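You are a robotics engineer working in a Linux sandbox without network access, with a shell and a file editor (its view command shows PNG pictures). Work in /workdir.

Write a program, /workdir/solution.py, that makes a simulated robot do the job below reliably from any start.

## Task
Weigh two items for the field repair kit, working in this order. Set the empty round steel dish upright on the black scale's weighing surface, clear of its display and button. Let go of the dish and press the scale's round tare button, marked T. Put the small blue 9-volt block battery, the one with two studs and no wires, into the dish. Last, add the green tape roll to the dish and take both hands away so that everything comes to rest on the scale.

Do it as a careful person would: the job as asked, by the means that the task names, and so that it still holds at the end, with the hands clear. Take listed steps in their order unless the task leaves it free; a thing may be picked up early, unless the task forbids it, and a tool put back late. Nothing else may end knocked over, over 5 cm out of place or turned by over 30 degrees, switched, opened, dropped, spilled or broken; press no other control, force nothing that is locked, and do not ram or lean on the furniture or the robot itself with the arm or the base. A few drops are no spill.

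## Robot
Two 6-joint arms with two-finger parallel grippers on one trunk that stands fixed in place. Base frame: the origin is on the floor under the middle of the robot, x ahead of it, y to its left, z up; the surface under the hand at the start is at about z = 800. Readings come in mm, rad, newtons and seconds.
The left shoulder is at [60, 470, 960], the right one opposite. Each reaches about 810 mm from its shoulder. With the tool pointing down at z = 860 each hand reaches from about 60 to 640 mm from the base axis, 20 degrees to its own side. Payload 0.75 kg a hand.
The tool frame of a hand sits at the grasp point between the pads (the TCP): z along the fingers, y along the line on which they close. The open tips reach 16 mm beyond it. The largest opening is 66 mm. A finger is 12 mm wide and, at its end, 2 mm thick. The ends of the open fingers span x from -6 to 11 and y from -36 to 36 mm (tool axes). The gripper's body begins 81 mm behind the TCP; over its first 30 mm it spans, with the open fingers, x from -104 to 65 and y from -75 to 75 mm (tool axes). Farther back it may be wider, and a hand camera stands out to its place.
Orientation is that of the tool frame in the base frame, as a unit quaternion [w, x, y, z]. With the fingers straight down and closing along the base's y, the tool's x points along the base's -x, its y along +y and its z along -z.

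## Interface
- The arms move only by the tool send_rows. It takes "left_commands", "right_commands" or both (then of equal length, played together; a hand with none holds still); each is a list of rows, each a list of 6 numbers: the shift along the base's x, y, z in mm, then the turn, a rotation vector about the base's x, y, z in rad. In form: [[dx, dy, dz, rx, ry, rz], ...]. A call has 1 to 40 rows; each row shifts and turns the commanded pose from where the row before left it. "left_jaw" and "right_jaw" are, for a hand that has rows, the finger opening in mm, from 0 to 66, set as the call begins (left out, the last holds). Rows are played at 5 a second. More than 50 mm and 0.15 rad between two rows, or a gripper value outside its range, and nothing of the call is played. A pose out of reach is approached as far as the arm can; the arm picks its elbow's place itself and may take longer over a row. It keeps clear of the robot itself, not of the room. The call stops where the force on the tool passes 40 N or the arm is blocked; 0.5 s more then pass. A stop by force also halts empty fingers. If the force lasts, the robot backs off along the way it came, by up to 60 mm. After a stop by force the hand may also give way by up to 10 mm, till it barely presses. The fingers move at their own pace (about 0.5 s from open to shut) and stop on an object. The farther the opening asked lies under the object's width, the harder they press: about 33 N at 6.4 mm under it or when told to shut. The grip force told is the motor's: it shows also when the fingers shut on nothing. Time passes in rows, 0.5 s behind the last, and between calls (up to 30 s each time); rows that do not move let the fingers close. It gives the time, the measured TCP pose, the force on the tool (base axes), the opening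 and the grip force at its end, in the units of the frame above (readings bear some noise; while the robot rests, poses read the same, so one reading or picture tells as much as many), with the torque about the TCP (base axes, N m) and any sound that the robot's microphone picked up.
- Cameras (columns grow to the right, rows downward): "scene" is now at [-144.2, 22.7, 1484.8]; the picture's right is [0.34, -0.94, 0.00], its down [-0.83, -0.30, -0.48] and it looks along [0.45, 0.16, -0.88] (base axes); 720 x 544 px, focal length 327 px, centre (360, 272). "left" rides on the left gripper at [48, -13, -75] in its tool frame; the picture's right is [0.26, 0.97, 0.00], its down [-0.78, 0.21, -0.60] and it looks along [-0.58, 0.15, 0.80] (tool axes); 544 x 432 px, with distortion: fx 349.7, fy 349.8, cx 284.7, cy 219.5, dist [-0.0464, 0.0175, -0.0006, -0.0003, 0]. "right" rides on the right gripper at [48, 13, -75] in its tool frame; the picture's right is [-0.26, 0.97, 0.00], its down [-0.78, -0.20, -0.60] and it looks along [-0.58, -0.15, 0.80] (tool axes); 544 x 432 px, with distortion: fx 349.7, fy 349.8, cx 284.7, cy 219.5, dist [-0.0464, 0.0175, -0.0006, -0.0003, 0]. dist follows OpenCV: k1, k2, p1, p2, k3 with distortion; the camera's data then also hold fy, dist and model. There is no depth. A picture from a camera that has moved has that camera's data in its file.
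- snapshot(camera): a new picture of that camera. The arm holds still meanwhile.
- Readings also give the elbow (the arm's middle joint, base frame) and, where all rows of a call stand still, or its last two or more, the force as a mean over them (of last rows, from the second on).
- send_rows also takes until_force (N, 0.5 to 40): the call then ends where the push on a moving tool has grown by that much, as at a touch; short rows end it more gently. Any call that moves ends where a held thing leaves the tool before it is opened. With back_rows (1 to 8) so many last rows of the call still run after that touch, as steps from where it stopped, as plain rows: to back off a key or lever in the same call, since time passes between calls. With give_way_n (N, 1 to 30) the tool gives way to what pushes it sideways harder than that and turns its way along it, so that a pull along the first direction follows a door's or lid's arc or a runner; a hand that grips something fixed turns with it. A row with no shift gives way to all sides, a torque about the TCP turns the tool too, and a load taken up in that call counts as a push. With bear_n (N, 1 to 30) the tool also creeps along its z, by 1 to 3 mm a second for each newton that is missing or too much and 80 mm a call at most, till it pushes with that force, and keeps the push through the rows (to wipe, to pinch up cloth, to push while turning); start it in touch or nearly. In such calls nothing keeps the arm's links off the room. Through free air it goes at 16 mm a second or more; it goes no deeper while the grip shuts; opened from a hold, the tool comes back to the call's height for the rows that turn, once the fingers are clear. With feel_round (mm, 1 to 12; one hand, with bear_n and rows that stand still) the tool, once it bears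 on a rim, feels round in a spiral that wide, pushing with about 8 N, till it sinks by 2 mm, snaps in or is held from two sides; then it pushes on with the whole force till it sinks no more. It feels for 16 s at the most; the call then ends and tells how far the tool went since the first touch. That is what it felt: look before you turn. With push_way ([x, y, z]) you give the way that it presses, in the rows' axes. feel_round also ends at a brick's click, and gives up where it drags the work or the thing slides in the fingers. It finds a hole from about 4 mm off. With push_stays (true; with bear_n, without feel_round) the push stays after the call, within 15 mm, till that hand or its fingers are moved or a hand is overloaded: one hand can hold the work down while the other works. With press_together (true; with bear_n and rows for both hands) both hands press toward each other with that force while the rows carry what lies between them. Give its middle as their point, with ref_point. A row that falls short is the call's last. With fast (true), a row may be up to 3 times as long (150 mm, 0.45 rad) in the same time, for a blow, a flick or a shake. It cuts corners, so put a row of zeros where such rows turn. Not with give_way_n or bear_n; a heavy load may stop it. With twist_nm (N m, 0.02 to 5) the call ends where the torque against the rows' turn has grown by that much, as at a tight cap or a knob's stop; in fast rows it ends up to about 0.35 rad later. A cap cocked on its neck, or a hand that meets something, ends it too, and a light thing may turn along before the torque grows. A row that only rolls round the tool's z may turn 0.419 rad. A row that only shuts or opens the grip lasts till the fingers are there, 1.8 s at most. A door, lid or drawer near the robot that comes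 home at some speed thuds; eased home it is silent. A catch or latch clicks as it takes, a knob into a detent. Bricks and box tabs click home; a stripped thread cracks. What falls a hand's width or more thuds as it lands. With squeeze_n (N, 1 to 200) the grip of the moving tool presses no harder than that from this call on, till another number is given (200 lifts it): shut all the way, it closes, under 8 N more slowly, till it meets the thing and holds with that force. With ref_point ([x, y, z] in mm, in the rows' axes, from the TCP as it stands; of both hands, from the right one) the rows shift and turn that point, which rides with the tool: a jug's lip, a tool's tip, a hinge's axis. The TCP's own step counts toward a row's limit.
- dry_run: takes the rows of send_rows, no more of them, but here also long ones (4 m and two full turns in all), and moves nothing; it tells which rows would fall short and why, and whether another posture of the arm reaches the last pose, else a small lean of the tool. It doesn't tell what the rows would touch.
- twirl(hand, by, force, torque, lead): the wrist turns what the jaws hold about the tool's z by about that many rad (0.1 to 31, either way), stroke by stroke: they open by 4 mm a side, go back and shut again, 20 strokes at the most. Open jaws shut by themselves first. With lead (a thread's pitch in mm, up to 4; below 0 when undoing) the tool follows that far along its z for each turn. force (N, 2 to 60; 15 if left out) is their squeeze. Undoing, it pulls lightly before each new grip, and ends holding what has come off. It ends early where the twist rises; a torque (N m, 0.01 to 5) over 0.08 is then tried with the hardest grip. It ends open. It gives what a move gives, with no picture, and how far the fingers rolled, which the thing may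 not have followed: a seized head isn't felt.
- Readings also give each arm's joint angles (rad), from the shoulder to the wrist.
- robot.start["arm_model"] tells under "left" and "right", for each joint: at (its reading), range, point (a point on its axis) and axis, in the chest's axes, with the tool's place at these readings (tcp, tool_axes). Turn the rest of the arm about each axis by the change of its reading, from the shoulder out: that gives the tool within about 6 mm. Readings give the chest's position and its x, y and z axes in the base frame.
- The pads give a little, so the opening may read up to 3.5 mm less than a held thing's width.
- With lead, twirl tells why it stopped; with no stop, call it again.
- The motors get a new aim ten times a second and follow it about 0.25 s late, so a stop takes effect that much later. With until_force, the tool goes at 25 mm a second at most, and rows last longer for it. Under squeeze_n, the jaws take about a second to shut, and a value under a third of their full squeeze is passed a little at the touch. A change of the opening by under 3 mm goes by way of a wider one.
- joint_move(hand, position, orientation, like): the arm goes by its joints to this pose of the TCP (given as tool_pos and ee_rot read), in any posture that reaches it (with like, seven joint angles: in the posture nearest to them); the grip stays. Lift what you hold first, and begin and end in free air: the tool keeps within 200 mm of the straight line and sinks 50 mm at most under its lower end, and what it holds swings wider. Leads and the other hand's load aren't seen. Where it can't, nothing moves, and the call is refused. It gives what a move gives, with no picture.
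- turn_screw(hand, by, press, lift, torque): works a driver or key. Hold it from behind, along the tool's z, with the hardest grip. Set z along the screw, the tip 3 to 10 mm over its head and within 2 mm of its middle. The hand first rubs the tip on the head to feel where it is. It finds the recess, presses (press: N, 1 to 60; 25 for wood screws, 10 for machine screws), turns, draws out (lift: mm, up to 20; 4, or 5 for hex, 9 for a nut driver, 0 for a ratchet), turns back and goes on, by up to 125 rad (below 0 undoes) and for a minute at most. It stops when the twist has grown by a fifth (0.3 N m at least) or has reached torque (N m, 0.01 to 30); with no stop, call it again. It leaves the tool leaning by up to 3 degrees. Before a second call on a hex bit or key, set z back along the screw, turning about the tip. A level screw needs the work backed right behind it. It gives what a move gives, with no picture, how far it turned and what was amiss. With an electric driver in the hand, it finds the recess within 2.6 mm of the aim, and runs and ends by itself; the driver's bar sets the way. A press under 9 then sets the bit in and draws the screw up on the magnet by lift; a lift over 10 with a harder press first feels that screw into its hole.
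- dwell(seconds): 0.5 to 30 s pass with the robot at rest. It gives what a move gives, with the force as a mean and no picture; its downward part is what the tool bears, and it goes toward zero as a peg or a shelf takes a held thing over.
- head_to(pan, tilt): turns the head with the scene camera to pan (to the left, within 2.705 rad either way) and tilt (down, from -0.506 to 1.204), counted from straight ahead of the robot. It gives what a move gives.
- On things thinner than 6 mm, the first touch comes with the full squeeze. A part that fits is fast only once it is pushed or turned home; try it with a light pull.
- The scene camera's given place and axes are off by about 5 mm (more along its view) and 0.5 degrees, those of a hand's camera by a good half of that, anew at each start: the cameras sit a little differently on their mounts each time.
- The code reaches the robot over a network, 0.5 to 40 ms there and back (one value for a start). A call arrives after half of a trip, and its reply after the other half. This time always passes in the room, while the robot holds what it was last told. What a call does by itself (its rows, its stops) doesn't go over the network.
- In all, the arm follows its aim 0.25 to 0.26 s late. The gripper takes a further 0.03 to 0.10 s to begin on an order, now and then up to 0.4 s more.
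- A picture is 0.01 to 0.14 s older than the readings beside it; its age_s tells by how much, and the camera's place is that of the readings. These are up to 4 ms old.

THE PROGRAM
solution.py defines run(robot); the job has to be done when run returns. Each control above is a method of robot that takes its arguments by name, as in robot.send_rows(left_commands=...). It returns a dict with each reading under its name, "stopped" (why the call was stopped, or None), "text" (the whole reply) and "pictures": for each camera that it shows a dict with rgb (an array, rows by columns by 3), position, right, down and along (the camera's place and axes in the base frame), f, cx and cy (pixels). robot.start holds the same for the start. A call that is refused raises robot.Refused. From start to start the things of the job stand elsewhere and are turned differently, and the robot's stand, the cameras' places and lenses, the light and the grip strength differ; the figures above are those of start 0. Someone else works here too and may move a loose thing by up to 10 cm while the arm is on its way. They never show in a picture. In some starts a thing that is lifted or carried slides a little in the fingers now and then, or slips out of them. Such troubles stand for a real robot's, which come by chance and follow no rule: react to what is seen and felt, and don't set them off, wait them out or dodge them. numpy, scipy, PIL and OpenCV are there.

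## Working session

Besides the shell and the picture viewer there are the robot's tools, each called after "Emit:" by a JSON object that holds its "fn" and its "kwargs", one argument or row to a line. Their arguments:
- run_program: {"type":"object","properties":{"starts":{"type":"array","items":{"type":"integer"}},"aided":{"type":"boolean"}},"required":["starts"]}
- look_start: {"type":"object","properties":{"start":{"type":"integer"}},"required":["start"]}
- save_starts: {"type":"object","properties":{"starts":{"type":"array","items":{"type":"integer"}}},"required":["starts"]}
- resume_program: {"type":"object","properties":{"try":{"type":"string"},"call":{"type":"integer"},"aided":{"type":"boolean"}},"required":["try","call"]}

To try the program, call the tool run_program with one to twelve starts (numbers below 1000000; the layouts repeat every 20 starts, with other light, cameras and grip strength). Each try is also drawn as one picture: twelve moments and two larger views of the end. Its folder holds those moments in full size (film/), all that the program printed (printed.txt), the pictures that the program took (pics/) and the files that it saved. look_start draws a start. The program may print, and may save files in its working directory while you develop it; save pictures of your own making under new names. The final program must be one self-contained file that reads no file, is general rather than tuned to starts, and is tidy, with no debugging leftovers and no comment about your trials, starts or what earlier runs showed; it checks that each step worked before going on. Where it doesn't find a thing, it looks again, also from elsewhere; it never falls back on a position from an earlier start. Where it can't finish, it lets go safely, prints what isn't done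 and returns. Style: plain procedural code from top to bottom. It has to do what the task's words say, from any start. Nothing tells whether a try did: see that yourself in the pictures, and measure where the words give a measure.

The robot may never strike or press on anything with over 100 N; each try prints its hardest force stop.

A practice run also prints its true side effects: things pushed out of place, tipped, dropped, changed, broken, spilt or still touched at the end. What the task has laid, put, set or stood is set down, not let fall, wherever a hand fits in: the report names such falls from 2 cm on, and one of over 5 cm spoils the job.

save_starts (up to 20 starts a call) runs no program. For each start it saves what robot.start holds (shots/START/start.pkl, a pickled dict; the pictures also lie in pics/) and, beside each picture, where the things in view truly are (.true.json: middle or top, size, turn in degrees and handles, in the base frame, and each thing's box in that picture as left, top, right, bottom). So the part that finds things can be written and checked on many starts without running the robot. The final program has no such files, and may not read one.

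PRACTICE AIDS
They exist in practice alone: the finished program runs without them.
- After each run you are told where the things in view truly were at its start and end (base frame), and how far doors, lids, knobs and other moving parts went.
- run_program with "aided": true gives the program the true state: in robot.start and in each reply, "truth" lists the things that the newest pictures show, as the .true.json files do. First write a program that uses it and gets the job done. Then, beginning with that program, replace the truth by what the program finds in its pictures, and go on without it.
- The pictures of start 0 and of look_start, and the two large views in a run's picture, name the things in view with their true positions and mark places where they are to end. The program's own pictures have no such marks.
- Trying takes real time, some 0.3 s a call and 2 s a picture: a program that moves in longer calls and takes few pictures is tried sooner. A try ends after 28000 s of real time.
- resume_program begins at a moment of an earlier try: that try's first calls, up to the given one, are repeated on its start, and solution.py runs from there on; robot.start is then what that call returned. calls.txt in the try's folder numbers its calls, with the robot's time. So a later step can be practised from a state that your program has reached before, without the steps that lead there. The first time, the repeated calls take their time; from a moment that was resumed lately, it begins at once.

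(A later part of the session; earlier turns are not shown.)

View /tmp/a.png

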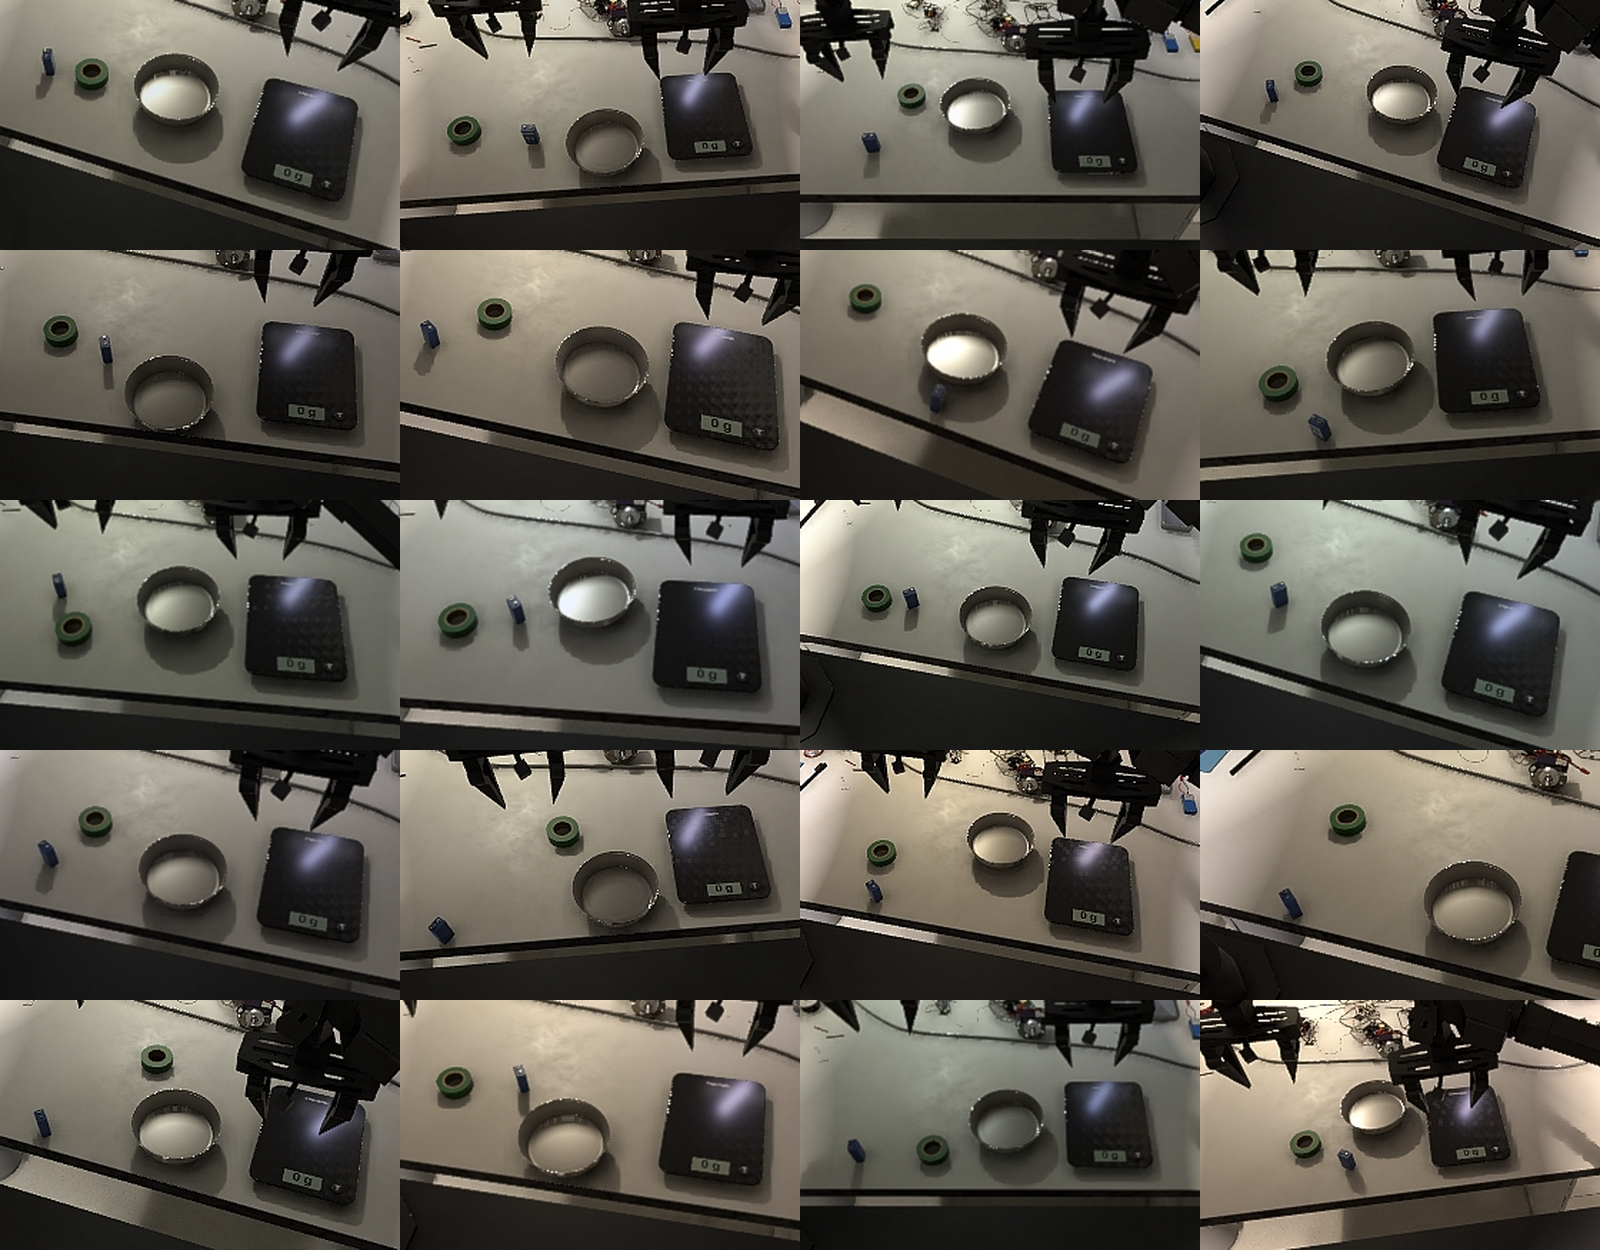

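View /tmp/b.png

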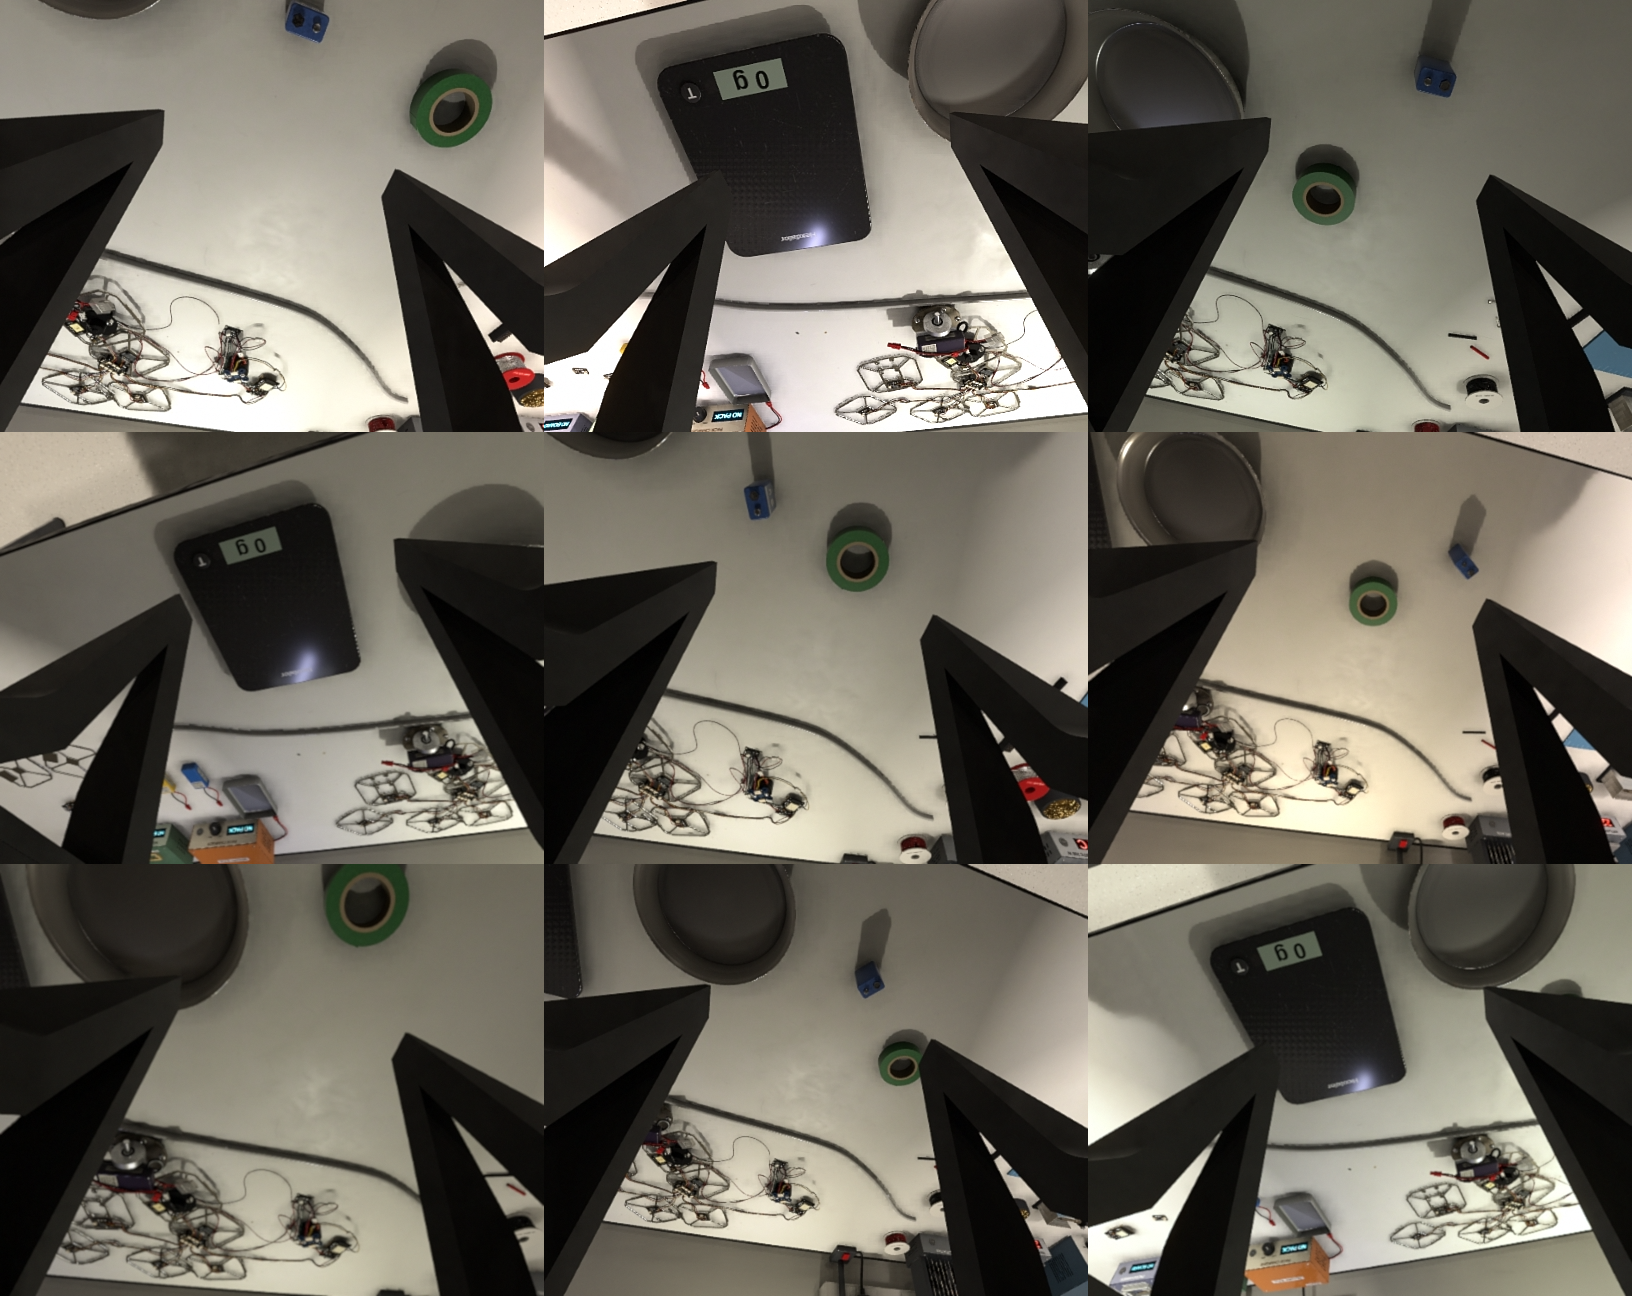

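```bash
mkdir -p /workdir/dev && cd /workdir && cat > dev/probe_base.py <<'EOF'
import numpy as np, pickle, time
from scipy.spatial.transform import Rotation as Rot
SH={'left':np.array([60.,470,960]),'right':np.array([60.,-470,960])}
LOG=[]
def rot(q): return Rot.from_quat([q[1],q[2],q[3],q[0]]).as_matrix()
def pose(r,h): return np.array(r[h+'_tool_pos'],float),rot(r[h+'_ee_rot'])
def orient(head,tilt=0.0,side=0.0):
    R=np.diag([-1.,1,-1])
    return Rot.from_euler('z',head).as_matrix()@Rot.from_euler('y',-tilt).as_matrix()@Rot.from_euler('x',side).as_matrix()@R
def heading(h,p): d=p-SH[h]; return np.arctan2(d[1],d[0])
class S: pass
def init(robot):
    S.robot=robot; S.r=robot.start; S.cmd={h:pose(robot.start,h) for h in SH}
    LOG.append(('start',None,dict(robot.start)))
def rows(h,p,R,step=30,n=None,**kw):
    p0,R0=S.cmd[h]
    dv=Rot.from_matrix(R@R0.T).as_rotvec(); dp=np.array(p)-p0
    n=n or max(1,int(np.ceil(max(np.linalg.norm(dp)/step,np.linalg.norm(dv)/0.12))))
    t=time.time()
    r=S.robot.send_rows(**{h+'_commands':[[*(dp/n),*(dv/n)]]*n},**kw)
    S.cmd[h]=(np.array(p,float),R); S.r=r
    pm,Rm=pose(r,h)
    print(h,'n',n,'t %.1f'%r['time_s'],'cmd',np.round(p,1),'err',np.round(pm-p,1),np.round(np.degrees(Rot.from_matrix(Rm@R.T).as_rotvec()),1),'F',r[h+'_force'],'w',r[h+'_gripper_width'],r[h+'_grip_force'],r['stopped'],list(r.get('pictures',{})))
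    LOG.append(('rows',(h,np.array(p),R),dict(r)))
    return r
def snap(c):
    r=S.robot.snapshot(camera=c); LOG.append(('snap',c,dict(r))); return r
def save(): pickle.dump(LOG,open('log.pkl','wb'))
def truth(r,name):
    return [t for t in r['truth'] if t['name']==name][0]
EOF
cat dev/probe_base.py > solution.py; cat >> solution.py <<'EOF'
def run(robot):
    init(robot)
    print(type(robot.start['truth']), str(robot.start['truth'])[:300])
    print([a for a in dir(robot) if not a.startswith('_')])
    T={t['name']:np.array(t.get('centre',t.get('top'))) for t in robot.start['truth']}
    r=rows('right',np.array([300,-200,1050.]),orient(0.5))
    print(r['text'])
    r=snap('right'); print(r['text'])
    for name in ('insulating tape','block battery','parts dish'):
        c=T[name]
        for hd,tilt,d in ((0,0,200),(0,0,120),(0,0,70),(0,0.35,120),(0.8,0,120),(-0.8,0,120)):
            R=orient(heading('left',c)+hd,tilt)
            rows('left',c-R[:,2]*d+[0,0,25],R)
            snap('left')
    rows('left',np.array([300,350,1050.]),orient(-0.3))
    for c in (T['parts scale'],T['parts scale tare button']):
        for hd,tilt,d in ((0,0,200),(0,0,120),(0,0,60),(0,0.35,120),(0.8,0,120),(-0.8,0,120)):
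            R=orient(heading('right',c)+hd,tilt)
            rows('right',c-R[:,2]*d+[0,0,25],R)
            snap('right')
    rows('right',np.array([300,-300,1050.]),orient(0.5),right_jaw=0); snap('right'); snap('scene')
    save()
EOF
```

```text
(no output)
```

Emit:
{"fn": "run_program", "kwargs": {
  "starts": [0],
  "aided": true
}}

```text
start 0: the program ran to its end; ended at 61 s after 66 calls; force stops 0; side effects: none; picture: runs/002_start0/film.png
truly, at the start (base frame, mm): parts dish middle [390.0, 131.0, 821.0], turned 83.0 degrees; parts scale pan top [398.0, -100.0, 818.0], turned -90.0 degrees; parts scale tare button middle [294.0, -155.0, 819.0], slid to -0.0 (shut 0.0, open 2.0); block battery middle [377.0, 374.0, 824.0], turned 22.0 degrees; insulating tape middle [388.0, 293.0, 809.0], turned 179.0 degrees; parts scale middle [380.0, -100.0, 809.0], turned -90.0 degrees; red battery plug middle [658.0, -9.0, 846.0], turned 162.0 degrees; black shrink sleeve middle [645.0, 530.0, 802.0], turned 10.0 degrees; black pack lead middle [674.0, 47.0, 851.0]; red pack lead middle [675.0, 47.0, 852.0]; purple battery pack middle [669.0, 54.0, 843.0], turned -88.0 degrees; red encoder power wire middle [738.0, 303.0, 814.0]; clear balance plug middle [666.0, 126.0, 848.0], turned -151.0 degrees; black encoder power wire middle [741.0, 308.0, 812.0]; motor phase socket middle [748.0, 295.0, 822.0], turned 118.0 degrees; axle carrier middle [676.0, 57.0, 823.0], turned -89.0 degrees
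truly, at the end (base frame, mm): parts dish middle [390.0, 131.0, 821.0], turned 83.0 degrees; parts scale pan top [398.0, -100.0, 818.0], turned -90.0 degrees; parts scale tare button middle [294.0, -155.0, 819.0], slid to -0.0 (shut 0.0, open 2.0); block battery middle [377.0, 374.0, 824.0], turned 22.0 degrees; insulating tape middle [388.0, 293.0, 809.0], turned 179.0 degrees; parts scale middle [380.0, -100.0, 809.0], turned -90.0 degrees; blue spare pack middle [670.0, -345.0, 808.0], turned 0.0 degrees
truly, parts that move: parts scale tare button slides from 0 (shut) to 2 (open) mm: -0 at the start, -0 to -0 on the way, -0 at the end
 F [-12.6, 2.6, -4.6] w 65.9 0.1 None []
left n 14 t 23.5 cmd [377. 374. 969.] err [-3.4  0.5  3.4] [-0.8  0.1  0. ] F [-12.3, 2.3, -4.6] w 65.9 0.0 None []
left n 9 t 25.8 cmd [ 390.  131. 1046.] err [-1.   3.7 -1. ] [-0.3  0.2 -0.1] F [-13.7, 14.6, -8.3] w 65.9 0.0 None []
left n 3 t 27.0 cmd [390. 131. 966.] err [0.6 0.6 5.8] [-0.7 -0.1 -0. ] F [2.2, -1.2, 6.7] w 65.9 0.1 None []
left n 2 t 28.0 cmd [390. 131. 916.] err [-1.1  2.1  5.6] [-0.7 -0.1 -0. ] F [1.8, -1.2, 4.9] w 65.9 0.0 None []
left n 3 t 29.1 cmd [361.3 160.5 958.7] err [-0.7 -0.4 -9.8] [ 0.9  1.3 -0.1] F [11.6, -11.0, -0.6] w 65.9 0.0 None []
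left n 8 t 31.3 cmd [390. 131. 966.] err [-3.9  1.6  1.8] [ 0.6 -0.8 -0.6] F [-13.4, 11.5, -4.3] w 65.9 0.1 None []
left n 14 t 34.7 cmd [390. 131. 966.] err [-2.9  1.6  0.5] [-0.4  0.7  0.5] F [-14.1, 13.5, -5.6] w 65.9 0.1 None []
left n 11 t 37.4 cmd [ 300.  350. 1050.] err [ 0.6 -4.1  2.6] [ 0.   0.2 -0.8] F [11.7, -6.1, 3.8] w 65.9 0.0 None []
right n 5 t 39.0 cmd [ 380. -100. 1034.] err [-2.3 -4.1  3.9] [ 0.5  1.  -0.6] F [-13.9, -16.7, -9.0] w 66.3 0.1 None []
right n 3 t 40.1 cmd [ 380. -100.  954.] err [-1.3 -1.8  8.7] [ 0.7  0.8 -0.5] F [4.2, 3.7, 5.9] w 66.3 0.2 None []
right n 2 t 41.1 cmd [ 380. -100.  894.] err [ 0.4 -1.8 13.4] [ 0.9  0.7 -0.1] F [1.6, 3.0, 4.8] w 66.3 0.1 None []
right n 3 t 42.3 cmd [ 353.1 -131.1  946.7] err [-0.9  0.9 -3.2] [-0.5  1.9  0.5] F [10.5, 12.3, 0.9] w 66.3 0.0 None []
right n 8 t 44.4 cmd [ 380. -100.  954.] err [-0.6 -3.2  5. ] [ 0.2  1.7 -0.7] F [-12.5, -14.9, -4.9] w 66.3 0.1 None []
right n 14 t 47.8 cmd [ 380. -100.  954.] err [-0.4 -1.  -1.7] [-0.   0.6  0.2] F [8.2, 6.7, 2.0] w 66.3 0.0 None []
right n 8 t 50.0 cmd [ 294. -155. 1044.] err [ 2.1  3.5 -2.1] [-0.2  1.6 -0.7] F [11.5, 13.8, 4.3] w 66.3 0.1 None []
right n 3 t 51.1 cmd [ 294. -155.  964.] err [ 0.3 -1.7 10.8] [ 1.   0.6 -0.1] F [1.2, 2.8, 5.9] w 66.3 0.0 None []
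right n 2 t 52.1 cmd [ 294. -155.  904.] err [ 1.5 -1.7 12.7] [ 0.9  0.6 -0.1] F [0.2, 2.2, 5.9] w 66.3 0.1 None []
right n 3 t 53.3 cmd [ 269.5 -188.   956.7] err [-0.9 -0.2  3.3] [-0.4  1.4  0.4] F [6.3, 10.7, 2.2] w 66.3 0.0 None []
right n 8 t 55.4 cmd [ 294. -155.  964.] err [-1.2 -3.3  5.8] [ 0.3  2.  -0.8] F [-8.7, -12.7, -3.9] w 66.3 0.1 None []
right n 14 t 58.8 cmd [ 294. -155.  964.] err [ 0.9 -1.1  2. ] [0.1 0.1 0. ] F [4.8, 2.9, -0.3] w 66.3 0.0 None []
right n 6 t 60.5 cmd [ 300. -300. 1050.] err [1.9 3.2 3.2] [ 0.6  0.8 -0.3] F [10.6, 8.1, 4.2] w 0.1 23.3 None []
```

```bash
cd /workdir/runs/002_start0; ls . pics | head -30; head -c 5000 printed.txt; head -5 calls.txt
```

```text
.:
calls.txt
film
film.png
log.pkl
pics
printed.txt
solution.py

pics:
000_left.json
000_left.png
000_right.json
000_right.png
000_scene.json
000_scene.png
002_right.json
002_right.png
004_left.json
004_left.png
006_left.json
006_left.png
009_left.json
009_left.png
011_left.json
011_left.png
013_left.json
013_left.png
016_left.json
016_left.png
<class 'list'> [{'name': 'parts dish', 'centre': [390.0, 131.0, 821.0], 'size': [150.0, 146.0, 42.0], 'yaw': 83.0, 'tilt': 0, 'foot_top_z': [800.0, 842.0]}, {'name': 'parts scale pan', 'top': [398.0, -100.0, 818.0], 'size': [146.0, 140.0], 'yaw': -90.0}, {'name': 'parts scale tare button', 'centre': [294.0, -155.0
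['Refused', 'start']
right n 6 t 1.8 cmd [ 300. -200. 1050.] err [ 1.5  4.6 -0.7] [-0.   0.9 -0. ] F [9.7, 11.8, 5.9] w 66.3 0.1 None []
time_s: 1.8
left_tool_pos: [442.1, 364.6, 1056.4]
left_ee_rot: [-0.005, 0.001, 1.0, 0.002]
left_force: [-1.0, 0.4, -0.5]
left_torque: [-0.06, 0.06, -0.03]
left_gripper_width: 65.9
left_grip_force: 0.1
left_joint angles: [0.271, 0.133, 0.0, 1.417, 0.0, 1.604, 0.267]
left_elbow: [155.7, 443.1, 1251.4]
right_tool_pos: [301.5, -195.4, 1049.3]
right_ee_rot: [-0.008, -0.247, 0.969, 0.002]
right_force: [9.7, 11.8, 5.9]
right_torque: [-0.26, 0.11, -0.06]
right_gripper_width: 66.3
right_grip_force: 0.1
right_joint angles: [0.843, 0.028, 0.0, 1.573, 0.01, 1.552, 0.344]
right_elbow: [104.3, -417.2, 1258.8]
right joints allow a turn about the tool's z of: [2.618, -3.316]
chest position: [-0.2, 0.0, 959.9]
chest axes: [[1.0, 0.0, 0.0], [0.0, 1.0, 0.0], [0.0, 0.0, 1.0]]
head pan, tilt: [0.347, 1.072]
taken
left n 5 t 3.4 cmd [ 388.  293. 1034.] err [ 3.4 -0.1 -5. ] [0.3 1.2 0.8] F [15.6, -7.6, 5.3] w 65.9 0.0 None []
left n 3 t 4.5 cmd [388. 293. 954.] err [ 0.  -0.5  7.2] [-0.6 -0.4  0.2] F [0.0, -0.9, 6.2] w 65.9 0.0 None []
left n 2 t 5.5 cmd [388. 293. 904.] err [ 0.  -0.7  7.4] [-0.6 -0.4  0.2] F [1.5, -0.9, 7.0] w 65.9 0.0 None []
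left n 3 t 6.8 cmd [351.8 312.5 946.7] err [-0.4  0.3 -4.4] [ 0.1  0.9 -0.2] F [12.8, -6.2, 0.7] w 65.9 0.0 None []
left n 8 t 8.9 cmd [388. 293. 954.] err [-5.5  1.   2.3] [ 0.7 -0.7 -0.8] F [-12.3, 4.9, -3.4] w 65.9 0.1 None []
left n 14 t 12.3 cmd [388. 293. 954.] err [-4.9  1.3  2.4] [-0.7  0.4  0. ] F [-13.3, 6.5, -3.7] w 65.9 0.0 None []
left n 9 t 14.7 cmd [ 377.  374. 1049.] err [ 0.6 -2.5 -8.3] [-0.   1.3 -0.6] F [1.1, -1.1, -9.0] w 65.9 0.1 None []
left n 3 t 15.8 cmd [377. 374. 969.] err [-0.9  0.8  5.5] [-0.8 -0.6  0.2] F [1.3, 1.3, 6.5] w 65.9 0.2 None []
left n 2 t 16.8 cmd [377. 374. 919.] err [-0.7  0.2  7.8] [-0.7 -0.6  0.2] F [1.8, 0.0, 6.6] w 65.9 0.0 None []
left n 3 t 17.9 cmd [337.6 385.9 961.7] err [ 0.2 -0.  -0. ] [-0.2  0.8 -0. ] F [11.2, -5.1, 2.0] w 65.9 0.0 None []
left n 8 t 20.1 cmd [377. 374. 969.] err [-4.9  0.8  2.8] [ 0.8 -0.6 -0.7] F [-12.6, 2.6, -4.6] w 65.9 0.1 None []
left n 14 t 23.5 cmd [377. 374. 969.] err [-3.4  0.5  3.4] [-0.8  0.1  0. ] F [-12.3, 2.3, -4.6] w 65.9 0.0 None []
left n 9 t 25.8 cmd [ 390.  131. 1046.] err [-1.   3.7 -1. ] [-0.3  0.2 -0.1] F [-13.7, 14.6, -8.3] w 65.9 0.0 None []
left n 3 t 27.0 cmd [390. 131. 966.] err [0.6 0.6 5.8] [-0.7 -0.1 -0. ] F [2.2, -1.2, 6.7] w 65.9 0.1 None []
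left n 2 t 28.0 cmd [390. 131. 916.] err [-1.1  2.1  5.6] [-0.7 -0.1 -0. ] F [1.8, -1.2, 4.9] w 65.9 0.0 None []
left n 3 t 29.1 cmd [361.3 160.5 958.7] err [-0.7 -0.4 -9.8] [ 0.9  1.3 -0.1] F [11.6, -11.0, -0.6] w 65.9 0.0 None []
left n 8 t 31.3 cmd [390. 131. 966.] err [-3.9  1.6  1.8] [ 0.6 -0.8 -0.6] F [-13.4, 11.5, -4.3] w 65.9 0.1 None []
left n 14 t 34.7 cmd [390. 131. 966.] err [-2.9  1.6  0.5] [-0.4  0.7  0.5] F [-14.1, 13.5, -5.6] w 65.9 0.1 None []
left n 11 t 37.4 cmd [ 300.  350. 1050.] err [ 0.6 -4.1  2.6] [ 0.   0.2 -0.8] F [11.7, -6.1, 3.8] w 65.9 0.0 None []
right n 5 t 39.0 cmd [ 380. -100. 1034.] err [-2.3 -4.1  3.9] [ 0.5  1.  -0.6] F [-13.9, -16.7, -9.0] w 66.3 0.1 None []
right n 3 t 40.1 cmd [ 380. -100.  954.] err [-1.3 -1.8  8.7] [ 0.7  0.8 -0.5] F [4.2, 3.7, 5.9] w 66.3 0.2 None []
right n 2 t 41.1 cmd [ 380. -100.  894.] err [ 0.4 -1.8 13.4] [ 0.9  0.7 -0.1] F [1.6, 3.0, 4.8] w 66.3 0.1 None []
right n 3 t 42.3 cmd [ 353.1 -131.1  946.7] err [-0.9  0.9 -3.2] [-0.5  1.9  0.5] F [10.5, 12.3, 0.9] w 66.3 0.0 None []
right n 8 t 44.4 cmd [ 380. -100.  954.] err [-0.6 -3.2  5. ] [ 0.2  1.7 -0.7] F [-12.5, -14.9, -4.9] w 66.3 0.1 None []
right n 14 t 47.8 cmd [ 380. -100.  954.] err [-0.4 -1.  -1.7] [-0.   0.6  0.2] F [8.2, 6.7, 2.0] w 66.3 0.0 None []
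right n 8 t 50.0 cmd [ 294. -155. 1044.] err [ 2.1  3.5 -2.1] [-0.2  1.6 -0.7] F [11.5, 13.8, 4.3] w 66.3 0.1 None []
right n 3 t 51.1 cmd [ 294. -155.  964.] err [ 0.3 -1.7 10.8] [ 1.   0.6 -0.1] F [1.2, 2.8, 5.9] w 66.3 0.0 None []
right n 2 t 52.1 cmd [ 294. -155.  904.] err [ 1.5 -1.7 12.7] [ 0.9  0.6 -0.1] F [0.2, 2.2, 5.9] w 66.3 0.1 None []
right n 3 t 53.3 cmd [ 269.5 -188.   956.7] err [-0.9 -0.2  3.3] [-0.4  1.4  0.4] F [6.3, 10.7, 2.2] w 66.3 0.0 None []
right n 8 t 55.4 cmd [ 294. -155.  964.] err [-1.2 -3.3  5.8] [ 0.3  2.  -0.8] F [-8.7, -12.7, -3.9] w 66.3 0.1 None []
right n 14 t 58.8 cmd [ 294. -155.  964.] err [ 0.9 -1.1  2. ] [0.1 0.1 0. ] F [4.8, 2.9, -0.3] w 66.3 0.0 None []
right n 6 t 60.5 cmd [ 300. -300. 1050.] err [1.9 3.2 3.2] [ 0.6  0.8 -0.3] F [10.6, 8.1, 4.2] w 0.1 23.3 None []
1 1.8 s send_rows
2 1.8 s snapshot
3 3.4 s send_rows
4 3.4 s snapshot
5 4.5 s send_rows
```

```bash
cd /workdir; cat > dev/mont.py <<'EOF'
import sys,glob
from PIL import Image, ImageDraw
def mont(files,out,cols=4,sc=0.75):
    ims=[Image.open(f).convert('RGB') for f in files]
    w,h=int(544*sc),int(432*sc)
    im=Image.new('RGB',(w*cols,h*((len(ims)+cols-1)//cols)))
    for k,(i,f) in enumerate(zip(ims,files)):
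        i=i.resize((w,h),Image.LANCZOS); ImageDraw.Draw(i).text((3,3),f.split('/')[-1],fill=(255,255,0))
        im.paste(i,((k%cols)*w,(k//cols)*h))
    im.save(out)
if __name__=='__main__':
    mont(sys.argv[4:],sys.argv[1],int(sys.argv[2]),float(sys.argv[3]))
EOF
cd runs/002_start0/pics; ls *.png | tr '\n' ' '; python3 /workdir/dev/mont.py /tmp/a.png 3 1 $(ls *.png | sed -n '6p;7p;12p;13p;17p;18p;24p;30p;36p')
```

```text
000_left.png 000_right.png 000_scene.png 002_right.png 004_left.png 006_left.png 009_left.png 011_left.png 013_left.png 016_left.png 018_left.png 020_left.png 022_left.png 025_left.png 027_left.png 030_left.png 032_left.png 034_left.png 036_left.png 039_left.png 041_left.png 044_left.png 047_right.png 050_right.png 052_right.png 054_right.png 056_right.png 059_right.png 061_right.png 063_right.png 065_right.png 068_right.png 070_right.png 073_right.png 075_right.png 076_scene.png 
```

View /tmp/a.png

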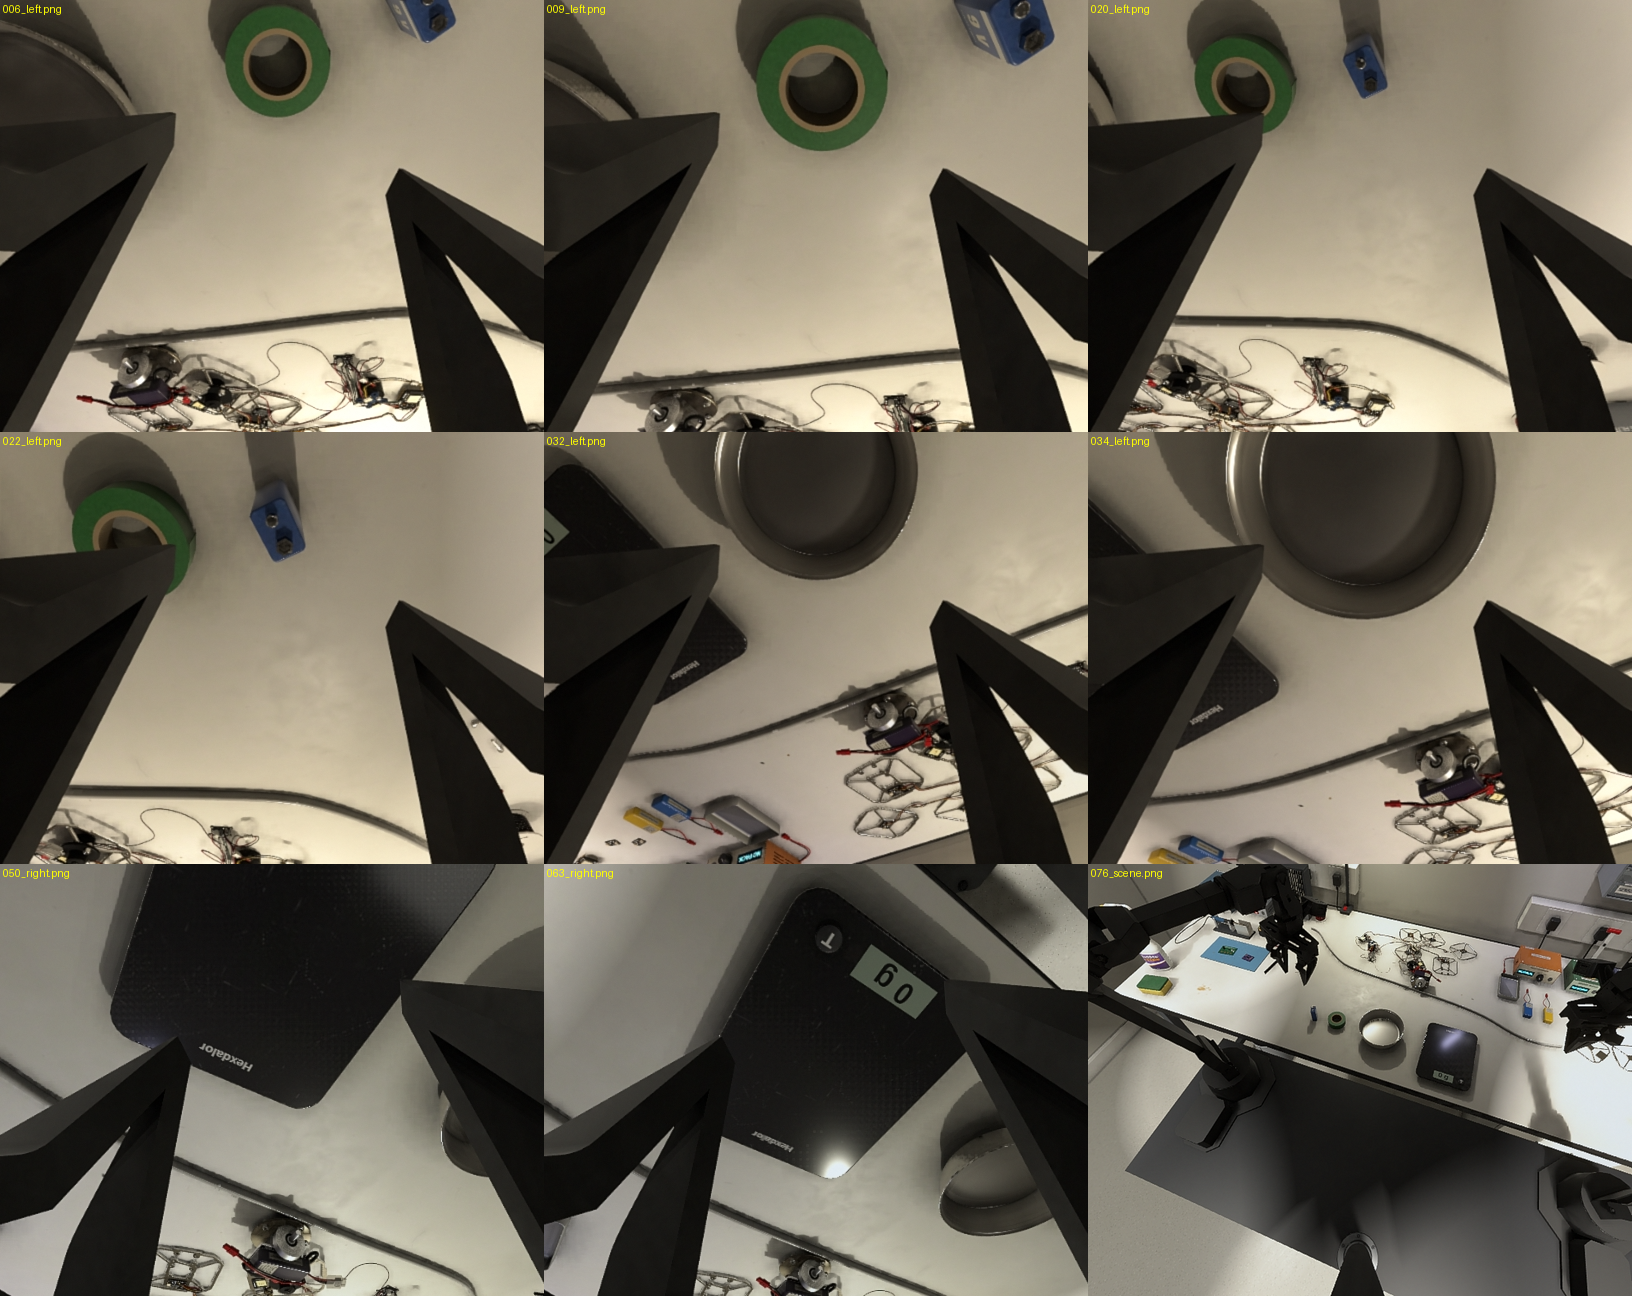

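```bash
cd /workdir/runs/002_start0/pics; python3 -c "
from PIL import Image
import numpy as np
def g(f,box,s,gam=0.7):
    i=Image.open(f).convert('RGB').crop(box); i=i.resize((i.width*s,i.height*s),Image.BICUBIC)
    return Image.fromarray((255*(np.array(i)/255.)**gam).astype('uint8'))
im=Image.new('RGB',(1600,1200))
im.paste(g('009_left.png',(200,0,540,160),3),(0,0))
im.paste(g('022_left.png',(230,30,330,150),4),(1030,0))
im.paste(g('065_right.png',(180,0,480,230),3,0.5),(0,490))
im.paste(g('030_left.png',(170,0,400,230),3),(910,490))
im.save('/tmp/a.png')
"; python3 /workdir/dev/mont.py /tmp/b.png 4 0.7 0{25,27,36,39,41,44,47,54,56,59,61,75}_*.png
```

```text
(no output)
```

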